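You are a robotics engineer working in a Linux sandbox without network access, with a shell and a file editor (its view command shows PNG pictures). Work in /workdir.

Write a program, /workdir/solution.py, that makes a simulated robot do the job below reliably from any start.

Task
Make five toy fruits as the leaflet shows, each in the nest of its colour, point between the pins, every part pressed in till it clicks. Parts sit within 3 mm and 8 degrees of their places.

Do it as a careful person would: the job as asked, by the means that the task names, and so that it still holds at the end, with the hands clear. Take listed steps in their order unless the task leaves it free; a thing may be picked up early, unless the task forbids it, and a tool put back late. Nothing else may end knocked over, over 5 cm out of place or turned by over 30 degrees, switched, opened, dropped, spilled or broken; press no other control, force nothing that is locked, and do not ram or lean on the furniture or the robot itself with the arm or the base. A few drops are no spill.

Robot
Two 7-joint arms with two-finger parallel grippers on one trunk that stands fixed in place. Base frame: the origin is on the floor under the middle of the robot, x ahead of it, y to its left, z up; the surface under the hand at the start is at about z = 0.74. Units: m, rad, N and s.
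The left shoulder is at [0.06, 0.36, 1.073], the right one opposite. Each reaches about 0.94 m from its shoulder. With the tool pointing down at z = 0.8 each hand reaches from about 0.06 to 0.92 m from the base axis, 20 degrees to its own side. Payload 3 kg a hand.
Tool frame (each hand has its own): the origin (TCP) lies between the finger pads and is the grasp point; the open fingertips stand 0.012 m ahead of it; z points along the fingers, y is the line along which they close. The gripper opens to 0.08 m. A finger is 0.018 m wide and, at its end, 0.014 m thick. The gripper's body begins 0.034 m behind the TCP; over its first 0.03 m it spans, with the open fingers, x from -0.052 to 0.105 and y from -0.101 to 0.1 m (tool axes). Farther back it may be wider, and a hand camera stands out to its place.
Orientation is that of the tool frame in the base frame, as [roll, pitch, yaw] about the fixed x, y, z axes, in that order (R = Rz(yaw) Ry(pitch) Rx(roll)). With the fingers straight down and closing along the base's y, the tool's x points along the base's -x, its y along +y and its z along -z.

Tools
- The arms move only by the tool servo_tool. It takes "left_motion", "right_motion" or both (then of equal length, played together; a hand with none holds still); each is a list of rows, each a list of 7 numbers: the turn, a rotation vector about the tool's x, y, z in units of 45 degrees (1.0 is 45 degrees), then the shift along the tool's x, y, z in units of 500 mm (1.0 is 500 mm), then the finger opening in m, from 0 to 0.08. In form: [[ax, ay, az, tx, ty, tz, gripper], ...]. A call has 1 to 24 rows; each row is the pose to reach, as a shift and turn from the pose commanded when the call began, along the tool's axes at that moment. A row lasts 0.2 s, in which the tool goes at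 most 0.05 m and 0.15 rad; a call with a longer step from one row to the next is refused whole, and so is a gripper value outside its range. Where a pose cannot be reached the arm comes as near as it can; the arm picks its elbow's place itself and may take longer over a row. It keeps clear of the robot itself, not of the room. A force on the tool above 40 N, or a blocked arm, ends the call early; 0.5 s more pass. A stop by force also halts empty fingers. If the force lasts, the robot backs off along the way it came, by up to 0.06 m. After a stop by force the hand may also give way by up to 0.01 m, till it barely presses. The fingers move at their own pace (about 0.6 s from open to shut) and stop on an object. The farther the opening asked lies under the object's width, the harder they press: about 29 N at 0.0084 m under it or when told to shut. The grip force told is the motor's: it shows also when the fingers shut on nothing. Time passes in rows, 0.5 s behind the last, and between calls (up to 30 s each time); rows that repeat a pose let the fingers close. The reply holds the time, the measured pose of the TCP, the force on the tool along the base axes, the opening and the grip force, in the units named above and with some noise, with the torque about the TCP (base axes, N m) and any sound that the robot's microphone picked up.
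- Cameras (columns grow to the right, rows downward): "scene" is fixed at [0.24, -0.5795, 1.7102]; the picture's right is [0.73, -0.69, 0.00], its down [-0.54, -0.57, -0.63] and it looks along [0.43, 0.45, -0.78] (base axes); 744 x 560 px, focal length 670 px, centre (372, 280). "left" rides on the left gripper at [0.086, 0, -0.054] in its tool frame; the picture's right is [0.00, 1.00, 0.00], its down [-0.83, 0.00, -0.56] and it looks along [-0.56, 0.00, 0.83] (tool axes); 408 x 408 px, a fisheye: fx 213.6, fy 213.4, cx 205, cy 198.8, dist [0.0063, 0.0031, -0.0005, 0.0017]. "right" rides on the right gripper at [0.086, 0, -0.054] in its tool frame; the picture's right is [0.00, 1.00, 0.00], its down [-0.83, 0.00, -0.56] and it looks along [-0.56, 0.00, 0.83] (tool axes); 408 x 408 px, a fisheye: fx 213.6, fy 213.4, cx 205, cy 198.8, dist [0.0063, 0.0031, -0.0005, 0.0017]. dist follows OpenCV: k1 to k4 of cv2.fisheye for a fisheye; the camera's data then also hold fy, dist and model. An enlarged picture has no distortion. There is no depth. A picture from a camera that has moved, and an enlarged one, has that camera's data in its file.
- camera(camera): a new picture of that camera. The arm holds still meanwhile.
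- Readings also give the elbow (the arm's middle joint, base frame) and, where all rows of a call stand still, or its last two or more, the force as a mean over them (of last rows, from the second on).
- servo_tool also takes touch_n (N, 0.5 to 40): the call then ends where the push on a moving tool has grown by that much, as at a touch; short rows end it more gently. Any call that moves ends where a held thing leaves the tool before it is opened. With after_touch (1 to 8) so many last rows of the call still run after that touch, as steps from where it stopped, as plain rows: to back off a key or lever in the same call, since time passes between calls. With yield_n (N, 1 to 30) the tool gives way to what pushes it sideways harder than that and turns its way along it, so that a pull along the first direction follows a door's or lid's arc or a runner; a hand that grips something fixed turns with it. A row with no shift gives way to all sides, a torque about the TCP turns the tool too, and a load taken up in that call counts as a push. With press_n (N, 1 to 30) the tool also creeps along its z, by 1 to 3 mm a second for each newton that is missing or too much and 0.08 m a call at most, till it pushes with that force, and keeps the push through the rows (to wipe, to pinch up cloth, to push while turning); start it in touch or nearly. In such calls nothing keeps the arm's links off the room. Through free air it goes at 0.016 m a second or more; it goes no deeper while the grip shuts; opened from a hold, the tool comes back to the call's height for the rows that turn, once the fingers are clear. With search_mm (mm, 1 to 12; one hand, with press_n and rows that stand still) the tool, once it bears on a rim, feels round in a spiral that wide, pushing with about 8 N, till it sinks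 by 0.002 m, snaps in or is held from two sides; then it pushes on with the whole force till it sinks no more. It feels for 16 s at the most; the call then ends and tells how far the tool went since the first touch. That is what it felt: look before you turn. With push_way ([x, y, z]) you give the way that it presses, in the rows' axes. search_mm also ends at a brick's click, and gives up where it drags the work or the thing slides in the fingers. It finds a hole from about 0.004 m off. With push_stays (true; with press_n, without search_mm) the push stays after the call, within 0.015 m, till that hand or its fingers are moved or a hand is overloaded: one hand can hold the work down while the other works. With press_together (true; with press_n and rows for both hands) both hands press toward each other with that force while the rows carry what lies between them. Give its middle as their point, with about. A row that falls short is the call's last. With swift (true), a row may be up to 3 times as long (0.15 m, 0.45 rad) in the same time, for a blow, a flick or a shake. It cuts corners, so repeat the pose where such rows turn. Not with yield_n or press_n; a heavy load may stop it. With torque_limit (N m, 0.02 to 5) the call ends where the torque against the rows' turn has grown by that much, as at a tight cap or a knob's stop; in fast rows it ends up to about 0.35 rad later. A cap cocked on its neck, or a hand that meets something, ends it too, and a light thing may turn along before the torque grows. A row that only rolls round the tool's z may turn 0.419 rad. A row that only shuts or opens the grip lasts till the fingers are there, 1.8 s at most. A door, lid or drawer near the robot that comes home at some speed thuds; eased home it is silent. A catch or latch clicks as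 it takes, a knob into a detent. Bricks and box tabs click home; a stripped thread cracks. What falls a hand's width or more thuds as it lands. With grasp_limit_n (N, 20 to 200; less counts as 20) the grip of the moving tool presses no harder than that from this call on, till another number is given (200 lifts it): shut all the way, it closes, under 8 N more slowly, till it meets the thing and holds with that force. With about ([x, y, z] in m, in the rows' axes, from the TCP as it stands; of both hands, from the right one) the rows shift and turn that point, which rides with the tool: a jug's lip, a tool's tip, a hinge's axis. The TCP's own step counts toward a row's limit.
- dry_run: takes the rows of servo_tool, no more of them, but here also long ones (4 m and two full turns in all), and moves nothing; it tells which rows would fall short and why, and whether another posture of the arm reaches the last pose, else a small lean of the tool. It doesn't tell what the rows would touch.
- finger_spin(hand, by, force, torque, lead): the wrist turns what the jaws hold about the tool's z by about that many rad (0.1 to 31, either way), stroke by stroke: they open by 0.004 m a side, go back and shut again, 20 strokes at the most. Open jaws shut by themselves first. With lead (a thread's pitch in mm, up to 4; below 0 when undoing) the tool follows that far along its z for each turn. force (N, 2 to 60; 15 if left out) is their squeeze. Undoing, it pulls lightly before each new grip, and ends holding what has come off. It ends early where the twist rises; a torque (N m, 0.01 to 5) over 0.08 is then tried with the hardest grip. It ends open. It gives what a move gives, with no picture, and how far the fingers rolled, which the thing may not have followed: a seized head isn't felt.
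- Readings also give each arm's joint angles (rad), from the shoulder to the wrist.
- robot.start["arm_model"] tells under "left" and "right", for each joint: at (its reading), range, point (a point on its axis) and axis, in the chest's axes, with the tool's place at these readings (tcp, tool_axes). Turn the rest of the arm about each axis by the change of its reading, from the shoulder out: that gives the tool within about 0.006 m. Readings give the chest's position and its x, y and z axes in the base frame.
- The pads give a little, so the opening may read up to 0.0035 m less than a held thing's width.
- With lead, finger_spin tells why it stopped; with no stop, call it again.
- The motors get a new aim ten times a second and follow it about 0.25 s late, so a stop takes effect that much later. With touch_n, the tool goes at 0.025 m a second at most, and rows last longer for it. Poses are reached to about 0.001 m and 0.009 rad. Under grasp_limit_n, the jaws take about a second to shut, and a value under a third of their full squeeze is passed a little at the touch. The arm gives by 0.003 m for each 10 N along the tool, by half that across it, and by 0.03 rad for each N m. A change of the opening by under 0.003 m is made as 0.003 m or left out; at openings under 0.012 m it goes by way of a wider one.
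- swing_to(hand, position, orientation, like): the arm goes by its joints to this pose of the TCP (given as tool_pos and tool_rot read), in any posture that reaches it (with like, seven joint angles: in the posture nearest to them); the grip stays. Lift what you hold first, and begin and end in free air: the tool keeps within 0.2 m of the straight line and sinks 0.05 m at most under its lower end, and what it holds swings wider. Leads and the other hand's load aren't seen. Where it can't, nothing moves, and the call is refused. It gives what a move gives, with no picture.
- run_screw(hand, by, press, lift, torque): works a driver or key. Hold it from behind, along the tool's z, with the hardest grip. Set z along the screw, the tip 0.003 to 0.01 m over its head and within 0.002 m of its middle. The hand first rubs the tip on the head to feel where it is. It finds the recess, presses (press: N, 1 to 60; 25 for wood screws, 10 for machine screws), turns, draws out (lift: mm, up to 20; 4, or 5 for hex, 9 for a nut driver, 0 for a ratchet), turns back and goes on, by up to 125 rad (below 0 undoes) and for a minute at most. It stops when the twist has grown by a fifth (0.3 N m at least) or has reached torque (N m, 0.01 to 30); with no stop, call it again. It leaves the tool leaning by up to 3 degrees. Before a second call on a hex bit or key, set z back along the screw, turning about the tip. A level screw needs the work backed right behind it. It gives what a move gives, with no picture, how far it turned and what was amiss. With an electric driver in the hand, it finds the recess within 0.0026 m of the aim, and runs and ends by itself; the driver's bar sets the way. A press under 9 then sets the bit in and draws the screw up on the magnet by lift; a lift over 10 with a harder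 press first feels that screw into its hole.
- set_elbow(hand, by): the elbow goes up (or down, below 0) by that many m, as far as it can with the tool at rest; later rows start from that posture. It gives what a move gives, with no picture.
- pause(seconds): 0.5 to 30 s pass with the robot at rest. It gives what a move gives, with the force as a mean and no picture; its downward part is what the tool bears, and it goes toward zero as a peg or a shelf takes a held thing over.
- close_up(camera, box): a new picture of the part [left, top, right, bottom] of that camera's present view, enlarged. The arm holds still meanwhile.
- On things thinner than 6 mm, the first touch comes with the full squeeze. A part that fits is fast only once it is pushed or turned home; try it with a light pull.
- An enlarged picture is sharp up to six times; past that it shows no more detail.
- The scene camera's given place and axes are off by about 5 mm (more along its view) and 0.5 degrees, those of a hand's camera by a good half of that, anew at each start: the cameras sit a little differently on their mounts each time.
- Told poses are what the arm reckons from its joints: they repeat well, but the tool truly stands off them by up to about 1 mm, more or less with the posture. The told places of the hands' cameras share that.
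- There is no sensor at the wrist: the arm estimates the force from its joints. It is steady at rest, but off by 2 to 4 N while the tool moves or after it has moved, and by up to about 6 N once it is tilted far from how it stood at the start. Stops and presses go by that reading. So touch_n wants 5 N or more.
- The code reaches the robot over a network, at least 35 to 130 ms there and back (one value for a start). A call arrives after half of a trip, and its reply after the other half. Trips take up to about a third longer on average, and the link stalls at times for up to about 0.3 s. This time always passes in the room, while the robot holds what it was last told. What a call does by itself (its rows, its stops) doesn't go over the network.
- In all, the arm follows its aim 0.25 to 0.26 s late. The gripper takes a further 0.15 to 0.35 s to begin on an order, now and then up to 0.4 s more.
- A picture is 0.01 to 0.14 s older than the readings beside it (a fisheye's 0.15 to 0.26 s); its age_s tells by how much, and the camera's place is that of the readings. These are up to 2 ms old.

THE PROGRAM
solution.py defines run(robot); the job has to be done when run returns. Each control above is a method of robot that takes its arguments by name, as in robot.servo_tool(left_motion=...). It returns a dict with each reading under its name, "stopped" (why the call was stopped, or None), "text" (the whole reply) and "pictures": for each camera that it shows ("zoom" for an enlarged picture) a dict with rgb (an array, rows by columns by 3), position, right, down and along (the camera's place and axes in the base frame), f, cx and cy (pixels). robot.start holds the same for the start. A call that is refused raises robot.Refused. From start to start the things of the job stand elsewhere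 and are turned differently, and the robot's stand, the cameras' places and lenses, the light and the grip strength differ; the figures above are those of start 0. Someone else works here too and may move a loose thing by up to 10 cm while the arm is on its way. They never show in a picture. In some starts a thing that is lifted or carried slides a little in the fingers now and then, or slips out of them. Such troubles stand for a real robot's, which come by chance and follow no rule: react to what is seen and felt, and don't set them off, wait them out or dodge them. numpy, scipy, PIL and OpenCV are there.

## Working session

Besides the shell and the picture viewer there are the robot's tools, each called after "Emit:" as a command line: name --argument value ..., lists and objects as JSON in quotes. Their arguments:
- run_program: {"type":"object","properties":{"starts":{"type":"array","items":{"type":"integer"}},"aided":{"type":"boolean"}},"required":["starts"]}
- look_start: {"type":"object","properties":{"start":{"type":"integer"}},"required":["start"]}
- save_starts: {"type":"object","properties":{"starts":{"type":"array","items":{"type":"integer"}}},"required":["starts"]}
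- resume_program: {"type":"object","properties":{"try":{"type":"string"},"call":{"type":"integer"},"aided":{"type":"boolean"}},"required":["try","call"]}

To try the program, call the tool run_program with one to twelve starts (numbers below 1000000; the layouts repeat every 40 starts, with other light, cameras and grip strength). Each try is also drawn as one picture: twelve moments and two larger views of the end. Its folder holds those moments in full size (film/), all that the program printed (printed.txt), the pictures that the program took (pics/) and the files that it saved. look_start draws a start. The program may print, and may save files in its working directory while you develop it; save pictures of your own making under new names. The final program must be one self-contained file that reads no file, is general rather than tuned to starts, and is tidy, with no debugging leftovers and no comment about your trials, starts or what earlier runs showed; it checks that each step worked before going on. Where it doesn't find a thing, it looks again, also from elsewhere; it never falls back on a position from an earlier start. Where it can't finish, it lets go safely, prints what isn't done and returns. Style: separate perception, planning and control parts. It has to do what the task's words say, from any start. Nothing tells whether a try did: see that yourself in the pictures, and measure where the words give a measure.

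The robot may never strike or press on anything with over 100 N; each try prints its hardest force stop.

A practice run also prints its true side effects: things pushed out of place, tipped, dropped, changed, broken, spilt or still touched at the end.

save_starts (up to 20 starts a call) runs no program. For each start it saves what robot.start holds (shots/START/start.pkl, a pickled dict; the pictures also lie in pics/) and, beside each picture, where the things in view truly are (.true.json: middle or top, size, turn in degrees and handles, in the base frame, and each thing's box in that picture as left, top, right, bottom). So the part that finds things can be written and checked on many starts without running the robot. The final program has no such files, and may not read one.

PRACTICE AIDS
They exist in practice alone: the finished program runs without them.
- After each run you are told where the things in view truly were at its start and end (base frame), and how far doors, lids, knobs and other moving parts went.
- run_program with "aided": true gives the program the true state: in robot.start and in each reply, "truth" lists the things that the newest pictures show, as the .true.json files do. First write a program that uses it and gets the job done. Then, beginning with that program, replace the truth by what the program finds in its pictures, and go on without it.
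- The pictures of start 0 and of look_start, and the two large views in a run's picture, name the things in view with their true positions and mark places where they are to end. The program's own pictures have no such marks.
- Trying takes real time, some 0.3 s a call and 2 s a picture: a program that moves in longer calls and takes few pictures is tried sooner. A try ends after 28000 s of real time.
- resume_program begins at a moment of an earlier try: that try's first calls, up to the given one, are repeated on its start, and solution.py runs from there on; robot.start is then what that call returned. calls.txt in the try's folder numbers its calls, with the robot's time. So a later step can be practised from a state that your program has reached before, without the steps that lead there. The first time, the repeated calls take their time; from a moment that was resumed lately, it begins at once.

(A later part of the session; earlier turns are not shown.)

```bash
cd /workdir; cat src/p4*.py
```

```text
# ---------------------------------------------------------------------------------------
# Control
# ---------------------------------------------------------------------------------------

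EMPTY_GRIP = 1.5 * MM
# Postures with the elbow up and so away from the walls: the tool pointing down, or level and inward.
POSTURE_DOWN, POSTURE_LEVEL = [0, 0, 0, 2, 0, 1, 0], [0, 0.3, 0, 2.3, 1.7, 1.5, -0.8]


class Trouble(Exception):
    """A step did not work out; the job looks again and tries anew."""


class Link:
    """Calls to the robot, with its latest readings and a count of the joints that were heard to close."""

    def __init__(self, robot):
        self.robot = robot
        self.readings = robot.start
        self.clicks = 0

    def call(self, name, **arguments):
        try:
            reply = getattr(self.robot, name)(**arguments)
        except self.robot.Refused as refusal:
            raise Trouble(f"{name} was refused: {refusal}") from refusal
        if "left_tool_pos" in reply:
            self.readings = reply
        sounds = " ".join(line for line in reply["text"].splitlines() if line.startswith("heard"))
        self.clicks += sounds.count("snap") + sounds.count("click") - sounds.count("pop")
        return reply


class Hand:
    """One gripper with its camera."""

    def __init__(self, link, side):
        self.link, self.side = link, side
        self.arm = Arm(link.robot.start, side)
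        self.jaws = float(np.clip(self.opening, 0, 0.08))
        self.mount = CAMERA_MOUNT
        self.white = np.ones(3, np.float32)
        self.load = None                # the part that it holds
        self.grasp = None               # how that part was taken
        self.grip = None                # its pose in the tool's frame

    @property
    def pose(self):
        readings = self.link.readings
        return rigid(readings[self.side + "_tool_pos"],
                     Rotation.from_euler("xyz", readings[self.side + "_tool_rot"]).as_matrix())

    @property
    def opening(self):
        return self.link.readings[self.side + "_opening"]

    @property
    def twisted(self):
        """Whether the elbow has wandered to the side, which costs the wrist its range."""
        return abs(self.link.readings[self.side + "_joint angles"][2]) > 0.9

    def swing(self, goal=None):
        """Draw back into free air and go from there by the joints, to arrive with the elbow up.
        Without a goal the tool stays in that place."""
        x, y, z = self.pose[:3, 3]
        if z < 0.95:
            for place in (x, y, z + 0.05), (min(x, 0.55), y, 0.97):
                self.follow(self.arm.between(self.pose, rigid(place, self.pose[:3, :3])))
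        goal = self.pose if goal is None else goal
        self.link.call("swing_to", hand=self.side, position=goal[:3, 3].tolist(),
                       orientation=Rotation.from_matrix(goal[:3, :3]).as_euler("xyz").tolist(),
                       like=POSTURE_LEVEL if lies_level(goal) else POSTURE_DOWN)

    def play(self, steps, **options):
        """Play rows given as poses in the tool's present frame; return why they stopped, if so."""
        rows = [[*map(float, np.r_[rotation_vector(step) / 45, step[:3, 3] / 0.5]), self.jaws]
                for step in steps]
        stopped = self.link.call("servo_tool", **{self.side + "_motion": rows}, **options)["stopped"]
        if self.load is not None and self.opening < EMPTY_GRIP:
            raise Trouble(f"the {self.load} slipped out of the fingers")
        return stopped

    def follow(self, poses):
        poses = poses + poses[-1:] * 2
        for first in range(0, len(poses), 16):
            here = inverse(self.pose)
            stopped = self.play([here @ pose for pose in poses[first:first + 16]])
            if stopped:
                raise Trouble(f"the {self.side} arm {stopped}")

    def move(self, *corners, exact=False):
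        """Go by straight lines; an exact move then takes out what the arm fell short by."""
        legs = zip((self.pose,) + corners, corners)
        self.follow([pose for start, end in legs for pose in self.arm.between(start, end)])
        goal = corners[-1]
        for _ in range(2):
            if distance(self.pose, goal) > (0.35 * MM if exact else 5 * MM):
                self.follow(self.arm.between(self.pose, goal))
        if distance(self.pose, goal) > (2.5 * MM if exact else 20 * MM):
            raise Trouble(f"the {self.side} arm fell short")

    def feel_toward(self, goal, force=7):
        """Go ever more slowly toward a pose until it is reached; return whether the hand touched."""
        step = inverse(self.pose) @ goal
        way = np.r_[step[:3, 3] / MM, rotation_vector(step)]
        shares = 1 - np.linspace(1, 0, 21)[1:] ** 2.2
        return bool(self.play([twist(share * way) for share in shares], touch_n=force))

    def rise(self, height):
        self.move(shift(z=height) @ self.pose)

    def back_off(self, length):
        """Draw back along the fingers; return whether something held on to the hand."""
        return self.feel_toward(self.pose @ shift(z=-length), force=15)

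    def set_jaws(self, opening):
        if opening != self.jaws:
            self.jaws = float(min(opening, 0.08))
            self.play([np.eye(4)] * 3)

    def take(self, part, pose, grasp):
        """Shut the fingers on a part that lies at pose."""
        grip, width = inverse(self.pose) @ pose, grasp.hold.width
        self.set_jaws(0.0)
        if not -6 * MM < self.opening - width < 3 * MM:
            self.set_jaws(width + 7 * MM)
            raise Trouble(f"the fingers missed the {part}")
        self.load, self.grasp, self.grip = part, grasp, grip

    def feels_something(self):
        """Shut the fingers; return whether anything is between them."""
        self.set_jaws(0.0)
        return self.opening >= EMPTY_GRIP

    def release(self, gap=7 * MM):
        """Open the fingers a little; return the part that they held."""
        part, self.load = self.load, None
        self.set_jaws(self.opening + gap)
        return part

    def push_down(self):
        """Push straight down, harder and harder until something clicks."""
        clicks = self.link.clicks
        for force in (16, 23, 30):
            if self.link.clicks <= clicks:
                down = [float(-component) for component in self.pose[2, :3]]
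                self.play([np.eye(4)] * 10, press_n=force, push_way=down)

    def look(self, point, radius):
        """An enlarged picture of what lies within a radius of a point."""
        camera = self.pose @ self.mount
        lens = self.link.robot.start["pictures"][self.side]
        size = np.array(lens["rgb"].shape[1::-1])
        local = transform(inverse(camera), point)
        off_axis = np.arctan2(np.hypot(*local[:2]), local[2])
        middle = unit(local[:2]) * off_axis * lens["f"] + [lens["cx"], lens["cy"]]
        half = np.clip(np.arctan(radius / np.linalg.norm(local)) * lens["f"], 30, 140)
        middle = np.clip(middle, half, size - half)
        box = [int(round(value)) for value in (*(middle - half), *(middle + half))]
        picture = self.link.call("close_up", camera=self.side, box=box)["pictures"]["zoom"]
        fingers = [transform(self.pose, cloud) for cloud in finger_clouds(self.opening)]
        return View(picture, camera, self.white).without(fingers)

    def calibrate(self):
        """Learn the camera's tint and, from the pads that it sees, its true place on the hand."""
        picture = self.link.call("camera", camera=self.side)["pictures"][self.side]
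        self.white = white_balance(picture["rgb"][40:230, 60:350])
        views = [self.look(transform(self.pose, np.array([0, side * (self.opening / 2 + 0.005), 0.003])),
                           0.02) for side in (-1, 1)]
        for view in views:
            view.pose, view.blind = CAMERA_MOUNT, 0 * view.blind
        fit = calibrate_mount(views, self.opening)
        if fit.quality > 0.6:
            self.mount = fit.pose
        return fit.quality > 0.6
```

```bash
cd /workdir; cat src/p5*.py
```

```text
# ---------------------------------------------------------------------------------------
# The job: perception, planning and control put together
# ---------------------------------------------------------------------------------------

PATIENCE = 16       # moves spent on a step before it is put off, and again before it is given up
# Places from which the table is searched, group by group.
VANTAGES = [[(0.58, -0.3, 1.0), (0.58, 0.15, 1.0)]]
VANTAGES += [[(x, y, 0.94)] for x in (0.68, 0.48) for y in (-0.1, -0.42, 0.25)]
# Where on a lying part the fingertips press, and how far apart they stand for it.
FINGERTIP_PRESS = {"back": (shift(z=0.8 * MM), 0.018), "sprig": (shift(4.4 * MM, 0, 3.3 * MM), 0.0),
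                   "face": (shift(z=16.8 * MM), 0.0)}


class Job:
    """Makes one move at a time, and looks again before the next."""

    def __init__(self, robot):
        self.link = Link(robot)
        self.hands = {side: Hand(self.link, side) for side in ("left", "right")}
        self.arms = {side: hand.arm for side, hand in self.hands.items()}
        self.world = World()
        self.active = None

    @property
    def new_joints(self):
        """How many more joints were heard to close than are on record; below 0 after one has popped."""
        return self.link.clicks - self.world.joints()

    # Moving about

    def travel(self, hand, goal):
        """Go to a pose by a way that clears the things on the table."""
        if lies_level(goal) != lies_level(hand.pose):
            turned = goal if lies_level(goal) else HAND_DOWN
            hand.swing(rigid((0.5, 0.45 * hand.arm.shoulder[1], 1.0), turned[:3, :3]))
        obstacles = self.world.obstacles([each.load for each in self.hands.values()])
        hand.move(*route(hand.arm, hand.pose, goal, hand.opening, obstacles))

    def park(self, hand):
        home = shift(0.42, 1.25 * hand.arm.shoulder[1], 1.0) @ HAND_DOWN
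        if distance(hand.pose, home) > 0.03:
            self.travel(hand, home)
        if hand.twisted:
            hand.swing()

    def take_hand(self, side):
        """Give one hand the table, with the other out of its way."""
        for hand in self.hands.values():
            if hand.side != side or (hand.twisted and hand.load is None):
                self.park(hand)
        self.active = side
        return self.hands[side]

    def nearest_hand(self, tool):
        """The hand that takes a pose with ease, the one at work if it can."""
        return self.take_hand(max(self.arms, key=lambda side: min(self.arms[side].reserve(tool), 0.02)
                                  + 0.01 * (side == self.active)))

    # Finding things

    def scan(self, place):
        """Pictures of the table round a place, from above it."""
        hand = self.take_hand("left" if place[1] > 0 else "right")
        hand.set_jaws(0.08)
        self.travel(hand, shift(*place) @ HAND_DOWN)
        camera = (hand.pose @ hand.mount)[:3, 3]
        tiles = camera + grid([0.12, 0.75], [-0.58, 0, 0.58], [-1]) * (camera[2] - PART_Z)
        return hand, [hand.look(tile, 0.45 * np.linalg.norm(tile - camera)) for tile in tiles]

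    def calibrate_cameras(self):
        for hand in self.hands.values():
            hand.set_jaws(0.08)
            self.park(hand)
        for side, hand in self.hands.items():
            for x in (0.42, 0.34, 0.5):
                self.travel(hand, shift(x, 0.7 * hand.arm.shoulder[1], 0.92) @ HAND_DOWN)
                if hand.calibrate():
                    break
            else:
                raise Trouble(f"the {side} camera does not show the finger pads")

    def locate_leaflet(self):
        hand = self.take_hand("right")
        target = np.array([0.92, -0.1, TABLE_Z + 0.08])
        views = []
        for y in (0.02, -0.26):
            yaw = np.degrees(np.arctan2(target[1] - y, 0.42))
            self.travel(hand, shift(0.52, y, 1.02) @ turn("z", yaw) @ turn("y", -28) @ HAND_DOWN)
            views.append(hand.look(target, 0.4))
        fit = find_leaflet(views)
        if fit.quality > 0.15:
            self.world.leaflet = fit.pose

    def locate_jig(self):
        for place in itertools.chain(*VANTAGES):
            guess = rough_jig(self.scan(place)[1])
            above = shift(*np.clip(guess[:2, 3], -0.45, 0.68), 0.95) @ HAND_DOWN
            hand = self.nearest_hand(above)
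            self.travel(hand, above)
            view = hand.look(guess[:3, 3], 0.19)
            fit = fit_jig(view, guess, 6)
            colours = label_colours(view, fit.pose)
            if fit.quality > FAIR_FIT and len(set(colours)) == len(colours):
                self.world.jig = fit.pose
                self.world.nests = [Nest(*pair, {}) for pair in zip(colours, LABEL_OFFSETS)]
                return
        raise Trouble("the jig was not found")

    def glimpse(self, place, sightings, patches):
        """Scan from a place; add the parts that lie level to sightings, other colour to patches."""
        world = self.world
        hand, views = self.scan(place)
        for colour, seen in sightings.items():
            seated = [part for part in world.parts if part.seated]
            hidden = world.lookalikes(colour, seated, 4 * MM)
            tried = []
            for spot in (spot for view in views for spot in coloured_spots(view.without(hidden), colour)):
                known = tried + [fit.pose[:3, 3] for _, fit in seen]
                if not on_table(spot) or any(np.linalg.norm(spot - other) < 0.022 for other in known):
                    continue
                tried.append(spot)
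                kind, fit = identify(hand.look(spot, 0.045).without(hidden), colour, spot)
                if fit.quality < GOOD_FIT or not on_table(fit.pose[:3, 3]):
                    patches[colour].append((fit.quality, spot))
                elif all(distance(fit.pose, other.pose) > 0.012 for _, other in seen):
                    seen.append((kind, fit))

    def survey(self, needed):
        """Find the loose parts anew, from more and more places until the needed ones are there."""
        world = self.world
        sightings = {colour: [] for colour in COLOURS if world.loose(colour)}
        inspected = []
        for places in VANTAGES:
            patches = {colour: [] for colour in sightings}
            for place in places:
                self.glimpse(place, sightings, patches)
            for colour, seen in sightings.items():
                world.assign(colour, seen)
            for part in needed:
                if part.missing and self.search(part, patches[part.colour], inspected):
                    sightings[part.colour].append((part.kind, Fit(part.pose, 1.0)))
            if not any(part.missing for part in needed):
                return
        # A part that shows clearly nowhere is half hidden, as a sprig is that stands in a shell.
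        for part, _, fit in sorted(inspected, key=lambda entry: -entry[2].quality):
            if part.missing and fit.quality >= POOR_FIT:
                part.pose, part.missing, part.hidden = fit.pose, False, True

    def search(self, part, patches, inspected):
        """Inspect the likeliest patches, and the place where a part was lost, until it is found."""
        spots = [spot for _, spot in sorted(patches, key=lambda entry: -entry[0])[:3]]
        spots += [] if part.pose is None else [np.r_[part.pose[:2, 3], PART_Z]]
        for spot in spots:
            known = [place for other, place, _ in inspected if other is part]
            known += [other.pose[:3, 3] for other in self.world.loose(part.colour) if not other.missing]
            if all(np.linalg.norm(spot - place) > 0.02 for place in known):
                inspected.append((part, spot, self.inspect(part, spot)))
                if not part.missing:
                    return True
        return False

    def look_at(self, hand, part, point, radius):
        """A picture for measuring a part, blind to other things of its colour."""
        hidden = self.world.lookalikes(part.colour, self.world.placed([part]), 1.5 * MM)
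        return hand.look(point, radius).without(hidden)

    def inspect(self, part, spot):
        """Measure a part that may lie in any way near a spot, looking from several sides."""
        obstacles = self.world.obstacles()
        looks = {side: plan_looks(arm, spot, obstacles) for side, arm in self.arms.items()}
        hand = self.take_hand(max(looks, key=lambda side: looks[side][0] + 0.1 * (side == self.active)))
        hand.set_jaws(0.08)
        views = []
        for tool in looks[hand.side][1]:
            self.travel(hand, tool)
            views.append(self.look_at(hand, part, spot, 0.05))
        fit = find_tumbled(views, part.kind, part.colour, spot) if views else Fit(None, 0.0)
        if part.kind == "face" and fit.quality > 0 and self.world.on_its_back(part, fit.pose, 3 * MM):
            fit = find_level(views, part.kind, part.colour, fit.pose[:3, 3])
        part.hidden = fit.quality >= POOR_FIT and not part.missing and agree(fit.pose, part.pose)
        part.missing, part.stray = not (part.hidden or fit.quality >= FAIR_FIT), False
        if not part.missing:
            part.pose = fit.pose
        return fit

    def confirm(self, hand, part):
        """Measure a loose part anew from close by; it is a stray unless it lies much as expected."""
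        view = self.look_at(hand, part, part.pose[:3, 3], 0.038)
        fit = find_part([view], part.kind, part.colour, around(part.pose, [0], [-20, 20]), 0.02,
                        spread=(4, 4, 4, 2, 2, 10))
        if part.kind == "face" and lean(fit.pose) < 20 and self.world.on_its_back(part, fit.pose, 10 * MM):
            fit.pose = align_groove(view, fit.pose)
        clear = fit.quality >= (FAIR_FIT if agree(fit.pose, part.pose) else GOOD_FIT)
        if clear:
            part.pose = fit.pose
        part.stray, part.hidden = not (clear or part.hidden), False
        return not part.stray

    def measure_seat(self, hand, kind, nest, tool):
        """Measure a seat from close by with the hand that is to use it, turned as it will be."""
        world = self.world
        if kind == "back":
            label = world.label(nest)[:3, 3]
            self.travel(hand, look_pose(tool, label + [0, 0, 0.01]))
            fit = fit_jig(hand.look(label, 0.07), world.jig, 2)
            if fit.quality > 0.45:
                world.jig = fit.pose
        else:
            back = nest.parts["back"]
            self.travel(hand, look_pose(tool, back.pose[:3, 3]))
            fit = fit_nested_back(hand.look(back.pose[:3, 3], 0.032), back.colour, back.pose)
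            if fit.quality > 0.5:
                back.pose = fit.pose
        return world.seat(kind, nest)

    def check_grip(self, hand, strict=True):
        """Measure how the held part sits in the fingers; if strict, only a small slide will do."""
        part, guess = hand.load, hand.pose @ hand.grip
        fit = find_held(self.look_at(hand, part, guess[:3, 3], 0.03), part.kind, part.colour, guess)
        slide = max(distance(fit.pose, guess) / (2 * MM), angle(fit.pose, guess) / 4) if strict else 0
        if slide <= 3 and fit.quality >= (FAIR_FIT if slide < 1 else GOOD_FIT):
            hand.grip = inverse(hand.pose) @ fit.pose
        elif strict:
            raise Trouble(f"the {part} has shifted in the fingers")

    # Handling parts

    def approach(self, hand, part, tool):
        """Look at a part from behind the pose that is to take it; return whether it lies as planned."""
        planned = part.pose
        hand.set_jaws(0.06)
        self.travel(hand, look_pose(tool, planned[:3, 3]))
        seen = self.confirm(hand, part)
        return seen and distance(part.pose, planned) < 0.01 and angle(part.pose, planned) < 12

    def pick(self, hand, part, grasp):
        """Grip and lift a part that the hand has approached."""
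        world = self.world
        for other in world.placed([part]):
            if not other.seated and distance(other.pose, part.pose) < 0.075:
                self.confirm(hand, other)
        tool = grasp.tool(part.pose, world.floor(part.pose[:3, 3]) - 2 * MM)
        part.failed.append(grasp)
        hand.set_jaws(best_opening(tool, grasp.hold.width, world.obstacles([part]))[0])
        hand.move(tool @ shift(z=-0.028), exact=True)
        hand.feel_toward(tool)
        if (inverse(hand.pose) @ grasp.tool(part.pose))[2, 3] + grasp.hold.depth > FINGERTIP + 2.5 * MM:
            raise Trouble(f"the fingers met something beside the {part}")
        hand.take(part, part.pose, grasp)
        part.pressed = False
        hand.rise(0.035)
        part.failed.clear()
        part.shoves.clear()

    def push(self, part):
        """Shove a part that lies awkwardly aside; return whether there was room to try."""
        stroke = plan_push(self.world, self.arms, part)
        if stroke is None:
            return False
        side, start, end = stroke
        hand, before = self.take_hand(side), part.pose
        way = unit((end - start)[:3, 3])
        part.shoves.append(way)
        hand.set_jaws(0.0)
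        self.travel(hand, shift(z=0.04) @ start)
        part.stray = True
        if not hand.feel_toward(start):
            hand.feel_toward(end)
            part.pose = rigid(0.8 * distance(hand.pose, start) * way) @ before
            hand.move(rigid(-3 * MM * way) @ hand.pose)
        hand.rise(0.04)
        self.inspect(part, part.pose[:3, 3])
        if distance(part.pose, before) > 8 * MM:
            part.failed.clear()
            part.shoves.clear()
        return True

    def stand_back(self, hand, part, pose):
        """Leave a part that was let go at pose, and measure how it has come to lie."""
        part.pose = pose
        hand.move(look_pose(hand.pose, pose[:3, 3]))
        hand.set_jaws(0.06)
        self.confirm(hand, part)

    def set_down(self, hand, goal=None):
        """Lay the held part on the table, by touch."""
        if goal is None:
            goal = plan_rest(self.world, hand.arm, hand.load, hand.grip)
        tool = goal @ inverse(hand.grip)
        self.travel(hand, shift(z=0.03) @ tool)
        hand.feel_toward(shift(z=-3 * MM) @ tool, force=6)
        self.stand_back(hand, hand.release(), goal)

    def hand_over(self, giver, wedged=False):
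        """Pass the held part to the other hand, which lays it down turned over. A leaf that is
        wedged in a pad is twisted out of it."""
        part = giver.load
        taking, meeting = plan_handover(self.world, self.arms, part, giver.grasp)
        taker = self.hands[taking.side]
        taker.set_jaws(taking.hold.width + 0.012)
        self.travel(giver, meeting @ inverse(giver.grip))
        self.travel(taker, taking.tool(meeting) @ shift(z=-0.08))
        self.check_grip(giver, strict=False)
        pose = giver.pose @ giver.grip
        taker.move(taking.tool(pose) @ shift(z=-0.028), exact=True)
        if taker.feel_toward(taking.tool(pose)):
            raise Trouble(f"the hands touched while passing the {part}")
        taker.take(part, pose, taking)
        if wedged and giver.grasp.hold is not FORK_HOLD:
            pivot = giver.pose @ shift(z=giver.grasp.hold.depth)
            wrung = pivot @ turn("y", 20 if giver.grasp.flipped else -20) @ inverse(pivot) @ giver.pose
            giver.feel_toward(wrung, force=20)
        giver.release(gap=0.08)
        if giver.back_off(0.025):
            taker.release(gap=0.08)
            part.stray = True
            raise Trouble(f"the {part} sticks to the {giver.side} hand")
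        giver.move(giver.pose @ shift(z=-0.06))
        self.set_down(self.take_hand(taker.side))

    def place(self, hand, nest):
        """Lay the held part on its seat, without pressing it."""
        part = hand.load
        seat = self.measure_seat(hand, part.kind, nest, self.world.seat(part.kind, nest) @ inverse(hand.grip))
        self.check_grip(hand)
        tool = seat @ inverse(hand.grip)
        hand.move(shift(z=0.03) @ tool)
        if hand.feel_toward(shift(z=6 * MM) @ tool, force=8):
            raise Trouble(f"the {part} met something above its seat")
        for height in (6 * MM, 1 * MM):
            hand.move(shift(z=height) @ tool, exact=True)
        self.stand_back(hand, hand.release(), seat)

    def ready(self, part, nest):
        """Whether a part only wants pressing."""
        return not part.pressed and lies_in_place(part, self.world.seat(part.kind, nest), self.new_joints > 0)

    def press_home(self, part, nest):
        """Press a part that lies on its seat with the fingertips, if a last look finds it in place."""
        seat = self.world.seat(part.kind, nest)
        hand = self.nearest_hand(seat @ HAND_DOWN)
        if not (self.approach(hand, part, seat @ HAND_DOWN) and self.ready(part, nest)):
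            return
        touch, opening = FINGERTIP_PRESS[part.kind]
        tool = rigid((part.pose @ touch)[:3, 3], seat[:3, :3]) @ HAND_DOWN @ shift(z=-FINGERTIP)
        hand.set_jaws(opening)
        self.travel(hand, shift(z=0.03) @ tool)
        hand.move(shift(z=4 * MM) @ tool, exact=True)
        part.pressed = part.stray = True
        hand.push_down()
        if self.new_joints > 0:
            nest.add(part, seat)
            self.link.clicks = self.world.joints()
        hand.rise(0.035)

    def transfer(self, part, nest):
        """Take a part one move nearer to its seat."""
        for other in self.world.intruders(part, self.world.seat(part.kind, nest)):
            if not self.push(other):
                raise Trouble(f"the {other} lies in the way of the {part}")
            return
        plan = plan_transfer(self.world, self.arms, part, nest, self.active)
        if (plan is None or len(part.failed) > 2 * len(part.shoves) + 2) and self.push(part):
            return
        if plan is None:
            part.stray = True
            raise Trouble(f"neither hand can take the {part}")
        hand = self.take_hand(plan.grasp.side)
        as_planned = self.approach(hand, part, plan.grasp.tool(part.pose))
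        if not as_planned or self.ready(part, nest):
            return
        self.pick(hand, part, plan.grasp)
        if self.new_joints < 0:
            raise Trouble(f"a joint popped as the {part} was lifted")
        if plan.target == "seat":
            self.place(hand, nest)
        elif plan.target == "table":
            self.set_down(hand, plan.goal)
        else:
            self.hand_over(hand)

    def clear_hands(self):
        """After trouble: draw the hands back, and lay down or give up what they hold."""
        self.link.call("pause", seconds=1.5)
        for hand in sorted(self.hands.values(), key=lambda hand: hand.load is not None):
            part = hand.load
            if part is not None and hand.opening < EMPTY_GRIP:
                part.pose, part.missing, hand.load = hand.pose @ hand.grip, True, None
            if hand.load is not None and self.new_joints > 0:
                self.stand_back(hand, hand.release(), hand.pose @ hand.grip)
            at_work = hand.pose[2, 3] < TRAVEL_Z - 0.02 or lies_level(hand.pose)
            if hand.load is None and at_work and hand.back_off(0.04):
                self.let_go()
                raise Trouble(f"the {hand.side} hand is caught")
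            if hand.twisted:
                hand.swing()
            if hand.load is not None:
                self.set_down(self.take_hand(hand.side))

    def let_go(self):
        """The last resort: open every hand that holds something."""
        for hand in self.hands.values():
            if hand.load is not None:
                hand.load.missing = True
                hand.release(gap=0.03)

    def recover(self):
        for _ in range(3):
            try:
                return self.clear_hands()
            except Trouble as trouble:
                print(f"While recovering: {trouble}")
        self.let_go()

    # Working through the leaflet

    def locate(self, part):
        """Look for a part if its place is in doubt; return whether it is known."""
        for hand in self.hands.values():
            if part.kind == "sprig" and (part.stray or part.missing) and hand.feels_something():
                hand.load = part
                self.hand_over(self.take_hand(hand.side), wedged=True)
        for _ in range(3):
            if part.stray and not part.missing:
                self.inspect(part, part.pose[:3, 3])
            if part.missing:
                self.survey([part])
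            if part.missing or not part.stray:
                break
        return not part.missing

    def advance(self, kind, nest):
        """Make the next move toward getting a part clicked home; return whether it was found."""
        part = self.world.part_for(kind, nest)
        if not self.locate(part):
            print(f"The {kind} of the {nest.colour} fruit was not found.")
            return False
        if self.ready(part, nest):
            self.press_home(part, nest)
        else:
            self.transfer(part, nest)
        return True

    def review(self):
        """After a joint was heard to pop, go over the topmost parts until the loose one is found."""
        for nest in self.world.nests:
            if nest.parts and self.new_joints < 0:
                part = nest.remove_top()
                self.press_home(part, nest)
                if part.pressed:
                    nest.add(part, self.world.seat(part.kind, nest))
        self.link.clicks = max(self.link.clicks, self.world.joints())

    def work(self):
        """Find everything, then take the leaflet's steps until all are done or given up."""
        world = self.world
        self.calibrate_cameras()
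        self.locate_leaflet()
        self.locate_jig()
        self.survey(world.parts)
        world.note_layout()
        moves = Counter()
        while True:
            try:
                self.review()
                steps = [step for step in world.steps() if moves[step] < 2 * PATIENCE]
                if not steps:
                    return
                step = min(steps, key=lambda step: moves[step] >= PATIENCE)
                moves[step] += 1
                if not self.advance(*step):
                    moves[step] += PATIENCE
            except Trouble as trouble:
                print(f"Trouble: {trouble}")
                self.recover()

    def finish(self):
        undone = [f"{nest.colour} {kind}" for nest in self.world.nests for kind in KINDS
                  if kind not in nest.parts]
        if self.world.nests:
            print("Not done: " + ", ".join(undone) if undone else "All five fruits are made.")
        for hand in self.hands.values():
            self.park(hand)


def run(robot):
    job = Job(robot)
    for stage in (job.work, job.finish):
        try:
            stage()
        except Exception as error:
            print(f"Not done: {error}")
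            job.recover()
```

```bash
cd /workdir; cat dev/hook.py; echo ------; cat dev/x_fork.py; echo ------; cat dev/scene.py; echo -----; cat dev/ed.py; cat build.sh; ls dev
```

```text
# ======================= dev hook =======================
import pickle as _pk, time as _tm, traceback as _tb
np.set_printoptions(precision=2, suppress=True, linewidth=170)
VERBOSE = globals().get('VERBOSE', False)
_LOG = open("log.txt", "w", buffering=1)
_S = dict(n=0, t=0.0, truth={}, ov=0, save=SAVE_VIEWS)
def _log(*a):
    print(f"[{_S['n']:4d} {_S['t']:6.1f}]", *a, file=_LOG)
def _p(T):
    return f"({T[0,3]*1e3:.1f},{T[1,3]*1e3:.1f},{T[2,3]*1e3:.1f}) h{heading(T):.1f} l{lean(T):.1f}"
def _d(T):
    return f"d{np.round(T[:3,3]*1e3,1)} r{np.round(rotation_vector(T),1)}"
_print = print
def print(*a, **k):
    if "file" not in k: _log("PRINT", *a)
    _print(*a, **k)
_call = Link.call
def _c(self, name, **kw):
    _S['n'] += 1
    r = _call(self, name, **kw)
    _S['t'] = r.get('time_s', _S['t'])
    if r.get('truth'):
        _S['truth'] = r['truth']
    if VERBOSE and name == 'servo_tool':
        side = 'left' if 'left_motion' in kw or kw.get('hand') == 'left' else 'right'
        _log('   v', side, len(kw[side + '_motion']), np.round(kw[side + '_motion'][-1], 2), r[side + '_tool_pos'], r[side + '_tool_rot'], r[side + '_joint angles'], r['text'].split('time_s')[0][:200].replace('\n', ' '))
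    if 'right_elbow' in r and r['right_elbow'][1] < _S.get('elbow', 0): _S['elbow'] = r['right_elbow'][1]; _S['elbow_n'] = _S['n']
    if name == 'swing_to': _log('   swing', r[kw['hand'] + '_joint angles'], r[kw['hand'] + '_elbow'])
    heard = [l for l in r['text'].splitlines() if l.startswith('heard')]
    opts = {k: v for k, v in kw.items() if not k.endswith('motion') and k not in ('box', 'camera', 'push_way')}
    if r.get('stopped') or heard or opts:
        side = 'left' if 'left_motion' in kw or kw.get('hand') == 'left' else 'right'
        _log('   call', name, opts, 'STOPPED ' + str(r['stopped']) if r.get('stopped') else '', heard, r.get(side + '_wrist_force'), r.get(side + '_tool_pos'), r.get(side + '_opening'))
    return r
Link.call = _c
_vi = View.__init__
def _v(self, picture, pose, white):
    _vi(self, picture, pose, white); self.picture = {k: picture[k] for k in ('rgb', 'f', 'cx', 'cy')}; self.white = white
View.__init__ = _v
_look = Hand.look
def _l(self, point, radius):
    v = _look(self, point, radius); v.n = _S['n']; v.tool = self.pose; v.side = self.side; v.opening = self.opening; v.truth = _S['truth']
    if _S['save']:
        _pk.dump(dict(picture=v.picture, white=v.white, pose=v.pose, tool=v.tool, side=v.side, opening=v.opening, truth=v.truth), open(f"v{v.n:04d}.pkl", "wb"))
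    return v
Hand.look = _l
def _ov(v, shape, pose, text):
    im = np.clip(v.image * 1.2, 0, 255).astype(np.uint8); im[::4, ::4][v.blind[::4, ::4] > 0] = (0, 0, 255)
    try:
        for a in v.project(transform(pose, shape.outline(v, pose)[0]))[::2]:
            cv2.circle(im, tuple(np.rint(np.clip(a, -999, 999)).astype(int).tolist()), 1, (255, 255, 255), -1)
    except Exception: pass
    cv2.putText(im, f"{getattr(v,'n',0)} " + text, (2, 14), 0, 0.5, (0, 255, 255), 1)
    cv2.imwrite(f"ov{getattr(v,'n',0):04d}.jpg", im[..., ::-1])
def _terr(v, kind, colour, pose):
    tr = getattr(v, 'truth', None)
    if not tr: return ''
    tr = tr['things'] if isinstance(tr, dict) else tr
    c = [t for t in tr if (('leaf sprig' in t['name']) if kind == 'sprig' else (colour in t['name'] and 'shell' in t['name']))]
    if not c: return ''
    ctr = transform(pose, np.array([-0.0006 if kind == 'sprig' else 0.0036, 0, 0]))
    t = min(c, key=lambda t: np.linalg.norm(np.array(t['centre'])[:2] - ctr[:2]) + 0.003 * (kind not in t['name']))
    return f"ERR {np.round((ctr - t['centre']) * 1e3, 1)} yaw {(heading(pose) - t['yaw'] - 90 + 180) % 360 - 180:.1f} [{t['name']}]"
_fp = find_part
def find_part(views, kind, colour, *a, **k):
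    t = _tm.process_time(); f = _fp(views, kind, colour, *a, **k); view = views[-1]
    if _S['save']: _pk.dump(dict(kind=kind, colour=colour, a=a, k=k, pose=f.pose, q=f.quality, why=_S.get('why'), views=[v.n for v in views], blind=[np.packbits(v.blind) for v in views]), open(f"f{view.n:04d}.pkl", "wb"))
    _log(f"  find{len(views)} {kind} {colour} q{f.quality:.2f} {_p(f.pose)} {_terr(view, kind, colour, f.pose)} {_tm.process_time()-t:.1f}s")
    for v in views: _ov(v, SHAPES[kind], f.pose, f"{kind} {colour} q{f.quality:.2f}")
    return f
_ag = align_groove
def align_groove(view, pose):
    p = _ag(view, pose); _log(f"  groove {_p(pose)} -> {_p(p)} {_terr(view, 'face', '', p)}")
    _pk.dump(dict(picture=view.picture, white=view.white, pose=view.pose, truth=view.truth, guess=pose), open(f"groove{view.n:04d}.pkl", "wb"))
    return p
_fj = fit_jig
def fit_jig(view, *a, **k):
    f = _fj(view, *a, **k); _log(f"  jig q{f.quality:.2f} {_p(f.pose)}"); _ov(view, LABELS, f.pose, f"jig q{f.quality:.2f}"); return f
_fo = fit_outline
def fit_outline(views, shape, colour, guess, *a, **k):
    f = _fo(views, shape, colour, guess, *a, **k)
    if 'visible' in k:
        v = views[0]; _log(f"  seat {colour} q{f.quality:.2f} {_p(guess)} -> {_p(f.pose)} {_terr(v, 'back', colour, f.pose)}"); _ov(v, shape, f.pose, f"seat q{f.quality:.2f}")
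        _pk.dump(dict(picture=v.picture, white=v.white, pose=v.pose, tool=v.tool, side=v.side, opening=v.opening, truth=v.truth, colour=colour, guess=guess), open(f"seat{v.n:04d}.pkl", "wb"))
    return f
_fl = find_leaflet
def find_leaflet(views):
    t = _tm.process_time(); f = _fl(views); _log(f"  leaflet q{f.quality:.2f} {_p(f.pose)} {_tm.process_time()-t:.1f}s"); return f
_cm = calibrate_mount
def calibrate_mount(*a):
    f = _cm(*a); _log(f"  mount q{f.quality:.2f} {_d(inverse(CAMERA_MOUNT) @ f.pose)}"); return f
_pt = plan_transfer
def plan_transfer(world, arms, part, *a, **k):
    t = _tm.process_time(); p = _pt(world, arms, part, *a, **k)
    _log(f"PLAN {part} at {_p(part.pose)}:", p and f"{p.grasp.side} {([k for k, v in globals().items() if v is p.grasp.hold] + ['EXTRA'])[0]} az{p.grasp.azimuth} p{p.grasp.pitch} {'F' * p.grasp.flipped} -> {p.target} cost {p.cost:.0f}", f"{_tm.process_time()-t:.1f}s"); return p
_wrap_done = 1
def _wrap(name):
    f = getattr(Job, name)
    def g(self, *a, **k):
        _S['why'] = name
        _log(name, *[str(x) if isinstance(x, (str, Part)) else getattr(x, 'side', None) or getattr(x, 'colour', '') for x in a])
        g0 = getattr(a[0], 'grip', None) if a else None
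        if name in ('confirm',) and isinstance(a[0], Hand): _log('  joints', a[0].side, self.link.readings[a[0].side + '_joint angles'])
        r = f(self, *a, **k)
        if name == 'check_grip': _log('  slide', _d(inverse(g0) @ a[0].grip), a[0].opening)
        if name == 'pick': _log('  grip', _d(a[0].grip), a[0].opening)
        if isinstance(r, np.ndarray) and r.shape == (4, 4): _log("  ->", name, _p(r), _d(r) if name in ('pick', 'measure_in_hand') else '', {s: h.opening for s, h in self.hands.items()})
        return r
    setattr(Job, name, g)
for _n in WRAP:
    if hasattr(Job, _n): _wrap(_n)
_run = run
def run(robot):
    try:
        _run(robot)
    except Exception:
        _log(_tb.format_exc()); _print(_tb.format_exc())
    _log("END cpu", _tm.process_time())
    _print("calls", _S['n'], "time", _S['t'], "elbow", _S.get("elbow"), _S.get("elbow_n"))
------

# ---- experiment helpers (dev only) ----
import pickle
class Proxy:
    def __init__(self, robot, number):
        self._r = robot
        self.start = dict(pickle.load(open(f'/workdir/shots/{number}/start.pkl', 'rb')))
        self.start.update({k: v for k, v in robot.start.items() if k not in ('pictures',)})
        if 'left_tool_pos' not in robot.start:
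            self.start.update({k: v for k, v in robot.pause(seconds=0.5).items() if k != 'pictures'})
    def __getattr__(self, name):
        return getattr(self._r, name)
def snap(hand, name, point=None, radius=0.035):
    v = hand.look(transform(hand.pose, np.array([0, 0, 0.008])) if point is None else point, radius)
    im = np.clip(255 * (v.image / 255) ** 0.7, 0, 255).astype(np.uint8)
    cv2.putText(im, f'{name} {hand.opening*1e3:.1f}', (2, 30), 0, 0.6, (255, 0, 0), 2)
    cv2.imwrite(f's{_S["n"]:04d}.jpg', im[..., ::-1])
    return v

def run(robot):
    job = Job(Proxy(robot, 0)); w = job.world
    job.hands['left'].mount = CAMERA_MOUNT @ twist(np.array(ML))
    job.hands['right'].mount = CAMERA_MOUNT @ twist(np.array(MR))
    w.jig = shift(0.68,-0.184,0.7515)
    w.nests = [Nest(c, o, {}) for c, o in zip(['orange', 'yellow', 'red', 'purple', 'green'], LABEL_OFFSETS)]
    nest = w.nests[1]
    p = w.part_for('back', nest); p.missing = False; nest.add(p, w.seat('back', nest))
    job.link.clicks = w.joints()
    part = w.part_for('sprig', nest); part.missing = False
    hand = job.hands['right']; job.active = 'right'
    hand.jaws = 0.0; hand.load = part; hand.grasp = Grasp('right', ROOT_HOLD, 0, 175, False)
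    hand.grip = twist(np.array([-0.6, 0.4, 10, -0.1, 4.9, -0.1]))
    _take = Hand.take
    def take(self, part, pose, grasp):
        _take(self, part, pose, grasp)
        if grasp.hold is FORK_HOLD:
            print('fork', self.opening, self.link.readings[self.side + '_grip_force']); snap(self, 'fork')
    Hand.take = take
    for i in range(8):
        try:
            if hand.load is None:
                job.locate(part)
                floor = w.floor(part.pose[:3, 3])
                gs = [g for g in grasps(job.arms, part, floor) if g.hold is ROOT_HOLD and g.side == ('left', 'right')[i // 2 % 2] and not g.roll]
                g = min(gs, key=lambda g: picking_cost(job.arms[g.side], part, g, g.tool(part.pose, floor), floor))
                hand = job.take_hand(g.side)
                job.approach(hand, part, g.tool(part.pose)); job.pick(hand, part, g)
            job.hand_over(hand)
            print('result', _p(part.pose), part.stray)
        except Trouble as t:
            print(t); job.recover()
    job.finish()
ML, MR = [-0.9, 0.8, 2.8, -0.1, -0.2, 0.0], [-0.5, 0.9, 6.2, 0.1, -0.1, 0.2]
------
"""worlds from the truth of saved starts, for offline planning tests"""
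import sys,pickle,time,json,glob; sys.path.insert(0,'/workdir')
import solution
from solution import *
np.set_printoptions(precision=3,suppress=True,linewidth=180)
def hold_name(h):
    for k,v in vars(solution).items():
        if v is h: return k
        if isinstance(v,list) and any(x is h for x in v): return k
def show(p):
    return p and f"{p.grasp.side} {hold_name(p.grasp.hold)} az{p.grasp.azimuth} p{p.grasp.pitch} {'F' * p.grasp.flipped} -> {p.target} cost {p.cost:.0f}"
def from_log(run, layout):
    """world as first surveyed, from the first lines of a run's log and the start truth in text form"""
    import re
    L=open(f'/workdir/runs/{run}/log.txt').read().splitlines()
    start=pickle.load(open(f'/workdir/shots/{layout}/start.pkl','rb'))
    arms={s:Arm(start,s) for s in ('left','right')}
    def pose(l):
        m=re.search(r'\(([-\d.]+),([-\d.]+),([-\d.]+)\) h([-\d.]+) l([-\d.]+)',l); x,y,z,h,le=map(float,m.groups())
        return shift(x*MM,y*MM,z*MM)@turn('z',h)
    w=World(); seen={}
    for l in L:
        if '] advance' in l: break
        if 'leaflet q' in l: w.leaflet=pose(l)
        if '  jig q' in l: w.jig=pose(l)
        m=re.search(r'find\d (\w+) (\w+) q([\d.]+)',l)
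        if m and float(m[3])>0.7:
            p=pose(l); key=(m[1],m[2])
            if m[1]=='sprig':
                key=next((k for k in seen if k[0]=='sprig' and distance(seen[k][1],p)<0.025),('sprig',len(seen)))
            if key not in seen or seen[key][0]<float(m[3]): seen[key]=(float(m[3]),p)
    sprigs=iter([p for p in w.parts if p.kind=='sprig'])
    for (kind,c),(q,p) in seen.items():
        part=next(sprigs) if kind=='sprig' else next(x for x in w.parts if (x.kind,x.colour)==(kind,c))
        part.pose=p@turn('y',6*(kind=='sprig')); part.missing=False
    w.nests=[Nest(c,o,{}) for c,o in zip(['orange','yellow','red','purple','green'],LABEL_OFFSETS)]
    w.note_layout()
    return w,arms
def seat(w,i,n):
    for kind in KINDS[:n]:
        p=w.part_for(kind,w.nests[i]); p.missing=False; w.nests[i].add(p,w.seat(kind,w.nests[i]))
-----
def sub(f,a,b,cnt=1):
    f='/workdir/src/'+{'0':'p0_head','1':'p1_models','2':'p2_vision','3':'p3_plan','4':'p4_control','5':'p5_job'}.get(f,f)+'.py'
    s=open(f).read(); assert s.count(a)==cnt,(f,s.count(a),a); open(f,'w').write(s.replace(a,b))
def cut(f,a,b,new):
    f='/workdir/src/'+{'0':'p0_head','1':'p1_models','2':'p2_vision','3':'p3_plan','4':'p4_control','5':'p5_job'}.get(f,f)+'.py'
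    s=open(f).read(); assert s.count(a)==1,(f,s.count(a),a); i=s.index(a); j=s.index(b,i+1) if b else len(s); open(f,'w').write(s[:i]+new+s[j:])
#!/bin/bash
# usage: build.sh [dev [save]]
cd /workdir
cat src/p[0-5]*.py > solution.py
if [ "$1" = dev ]; then
  echo "SAVE_VIEWS = $([ "$2" = save ] && echo True || echo False)" >> solution.py
  echo "WRAP = 'calibrate_cameras locate_leaflet locate_jig survey glimpse inspect confirm check_grip pick stand_back set_down place press_home recover advance finish hand_over push'.split()" >> solution.py
  [ -f dev/extra.py ] && cat dev/extra.py >> solution.py
  cat dev/hook.py >> solution.py
fi
python3 -c "import ast;ast.parse(open('/workdir/solution.py').read())" && wc -l solution.py
base.py
c1.py
c2.py
c3.py
cal.py
col.py
e1.py
e2.py
e3.py
e4.py
e5.py
e6.py
e7.py
e8.py
ed.py
fit.py
fit_shell.py
fit_sprig.py
hook.py
lg.py
lib.py
m7.npy
mont.py
mounts.pk
ov.py
restfit.py
scene.py
sm.py
t1.py
t2.py
t3.py
t4.py
t5.py
t6.py
t7.py
t8.py
x_common.py
x_drop.py
x_fliptest.py
x_fork.py
x_init.py
x_lean.py
x_stuck.py
x_upside.py
```

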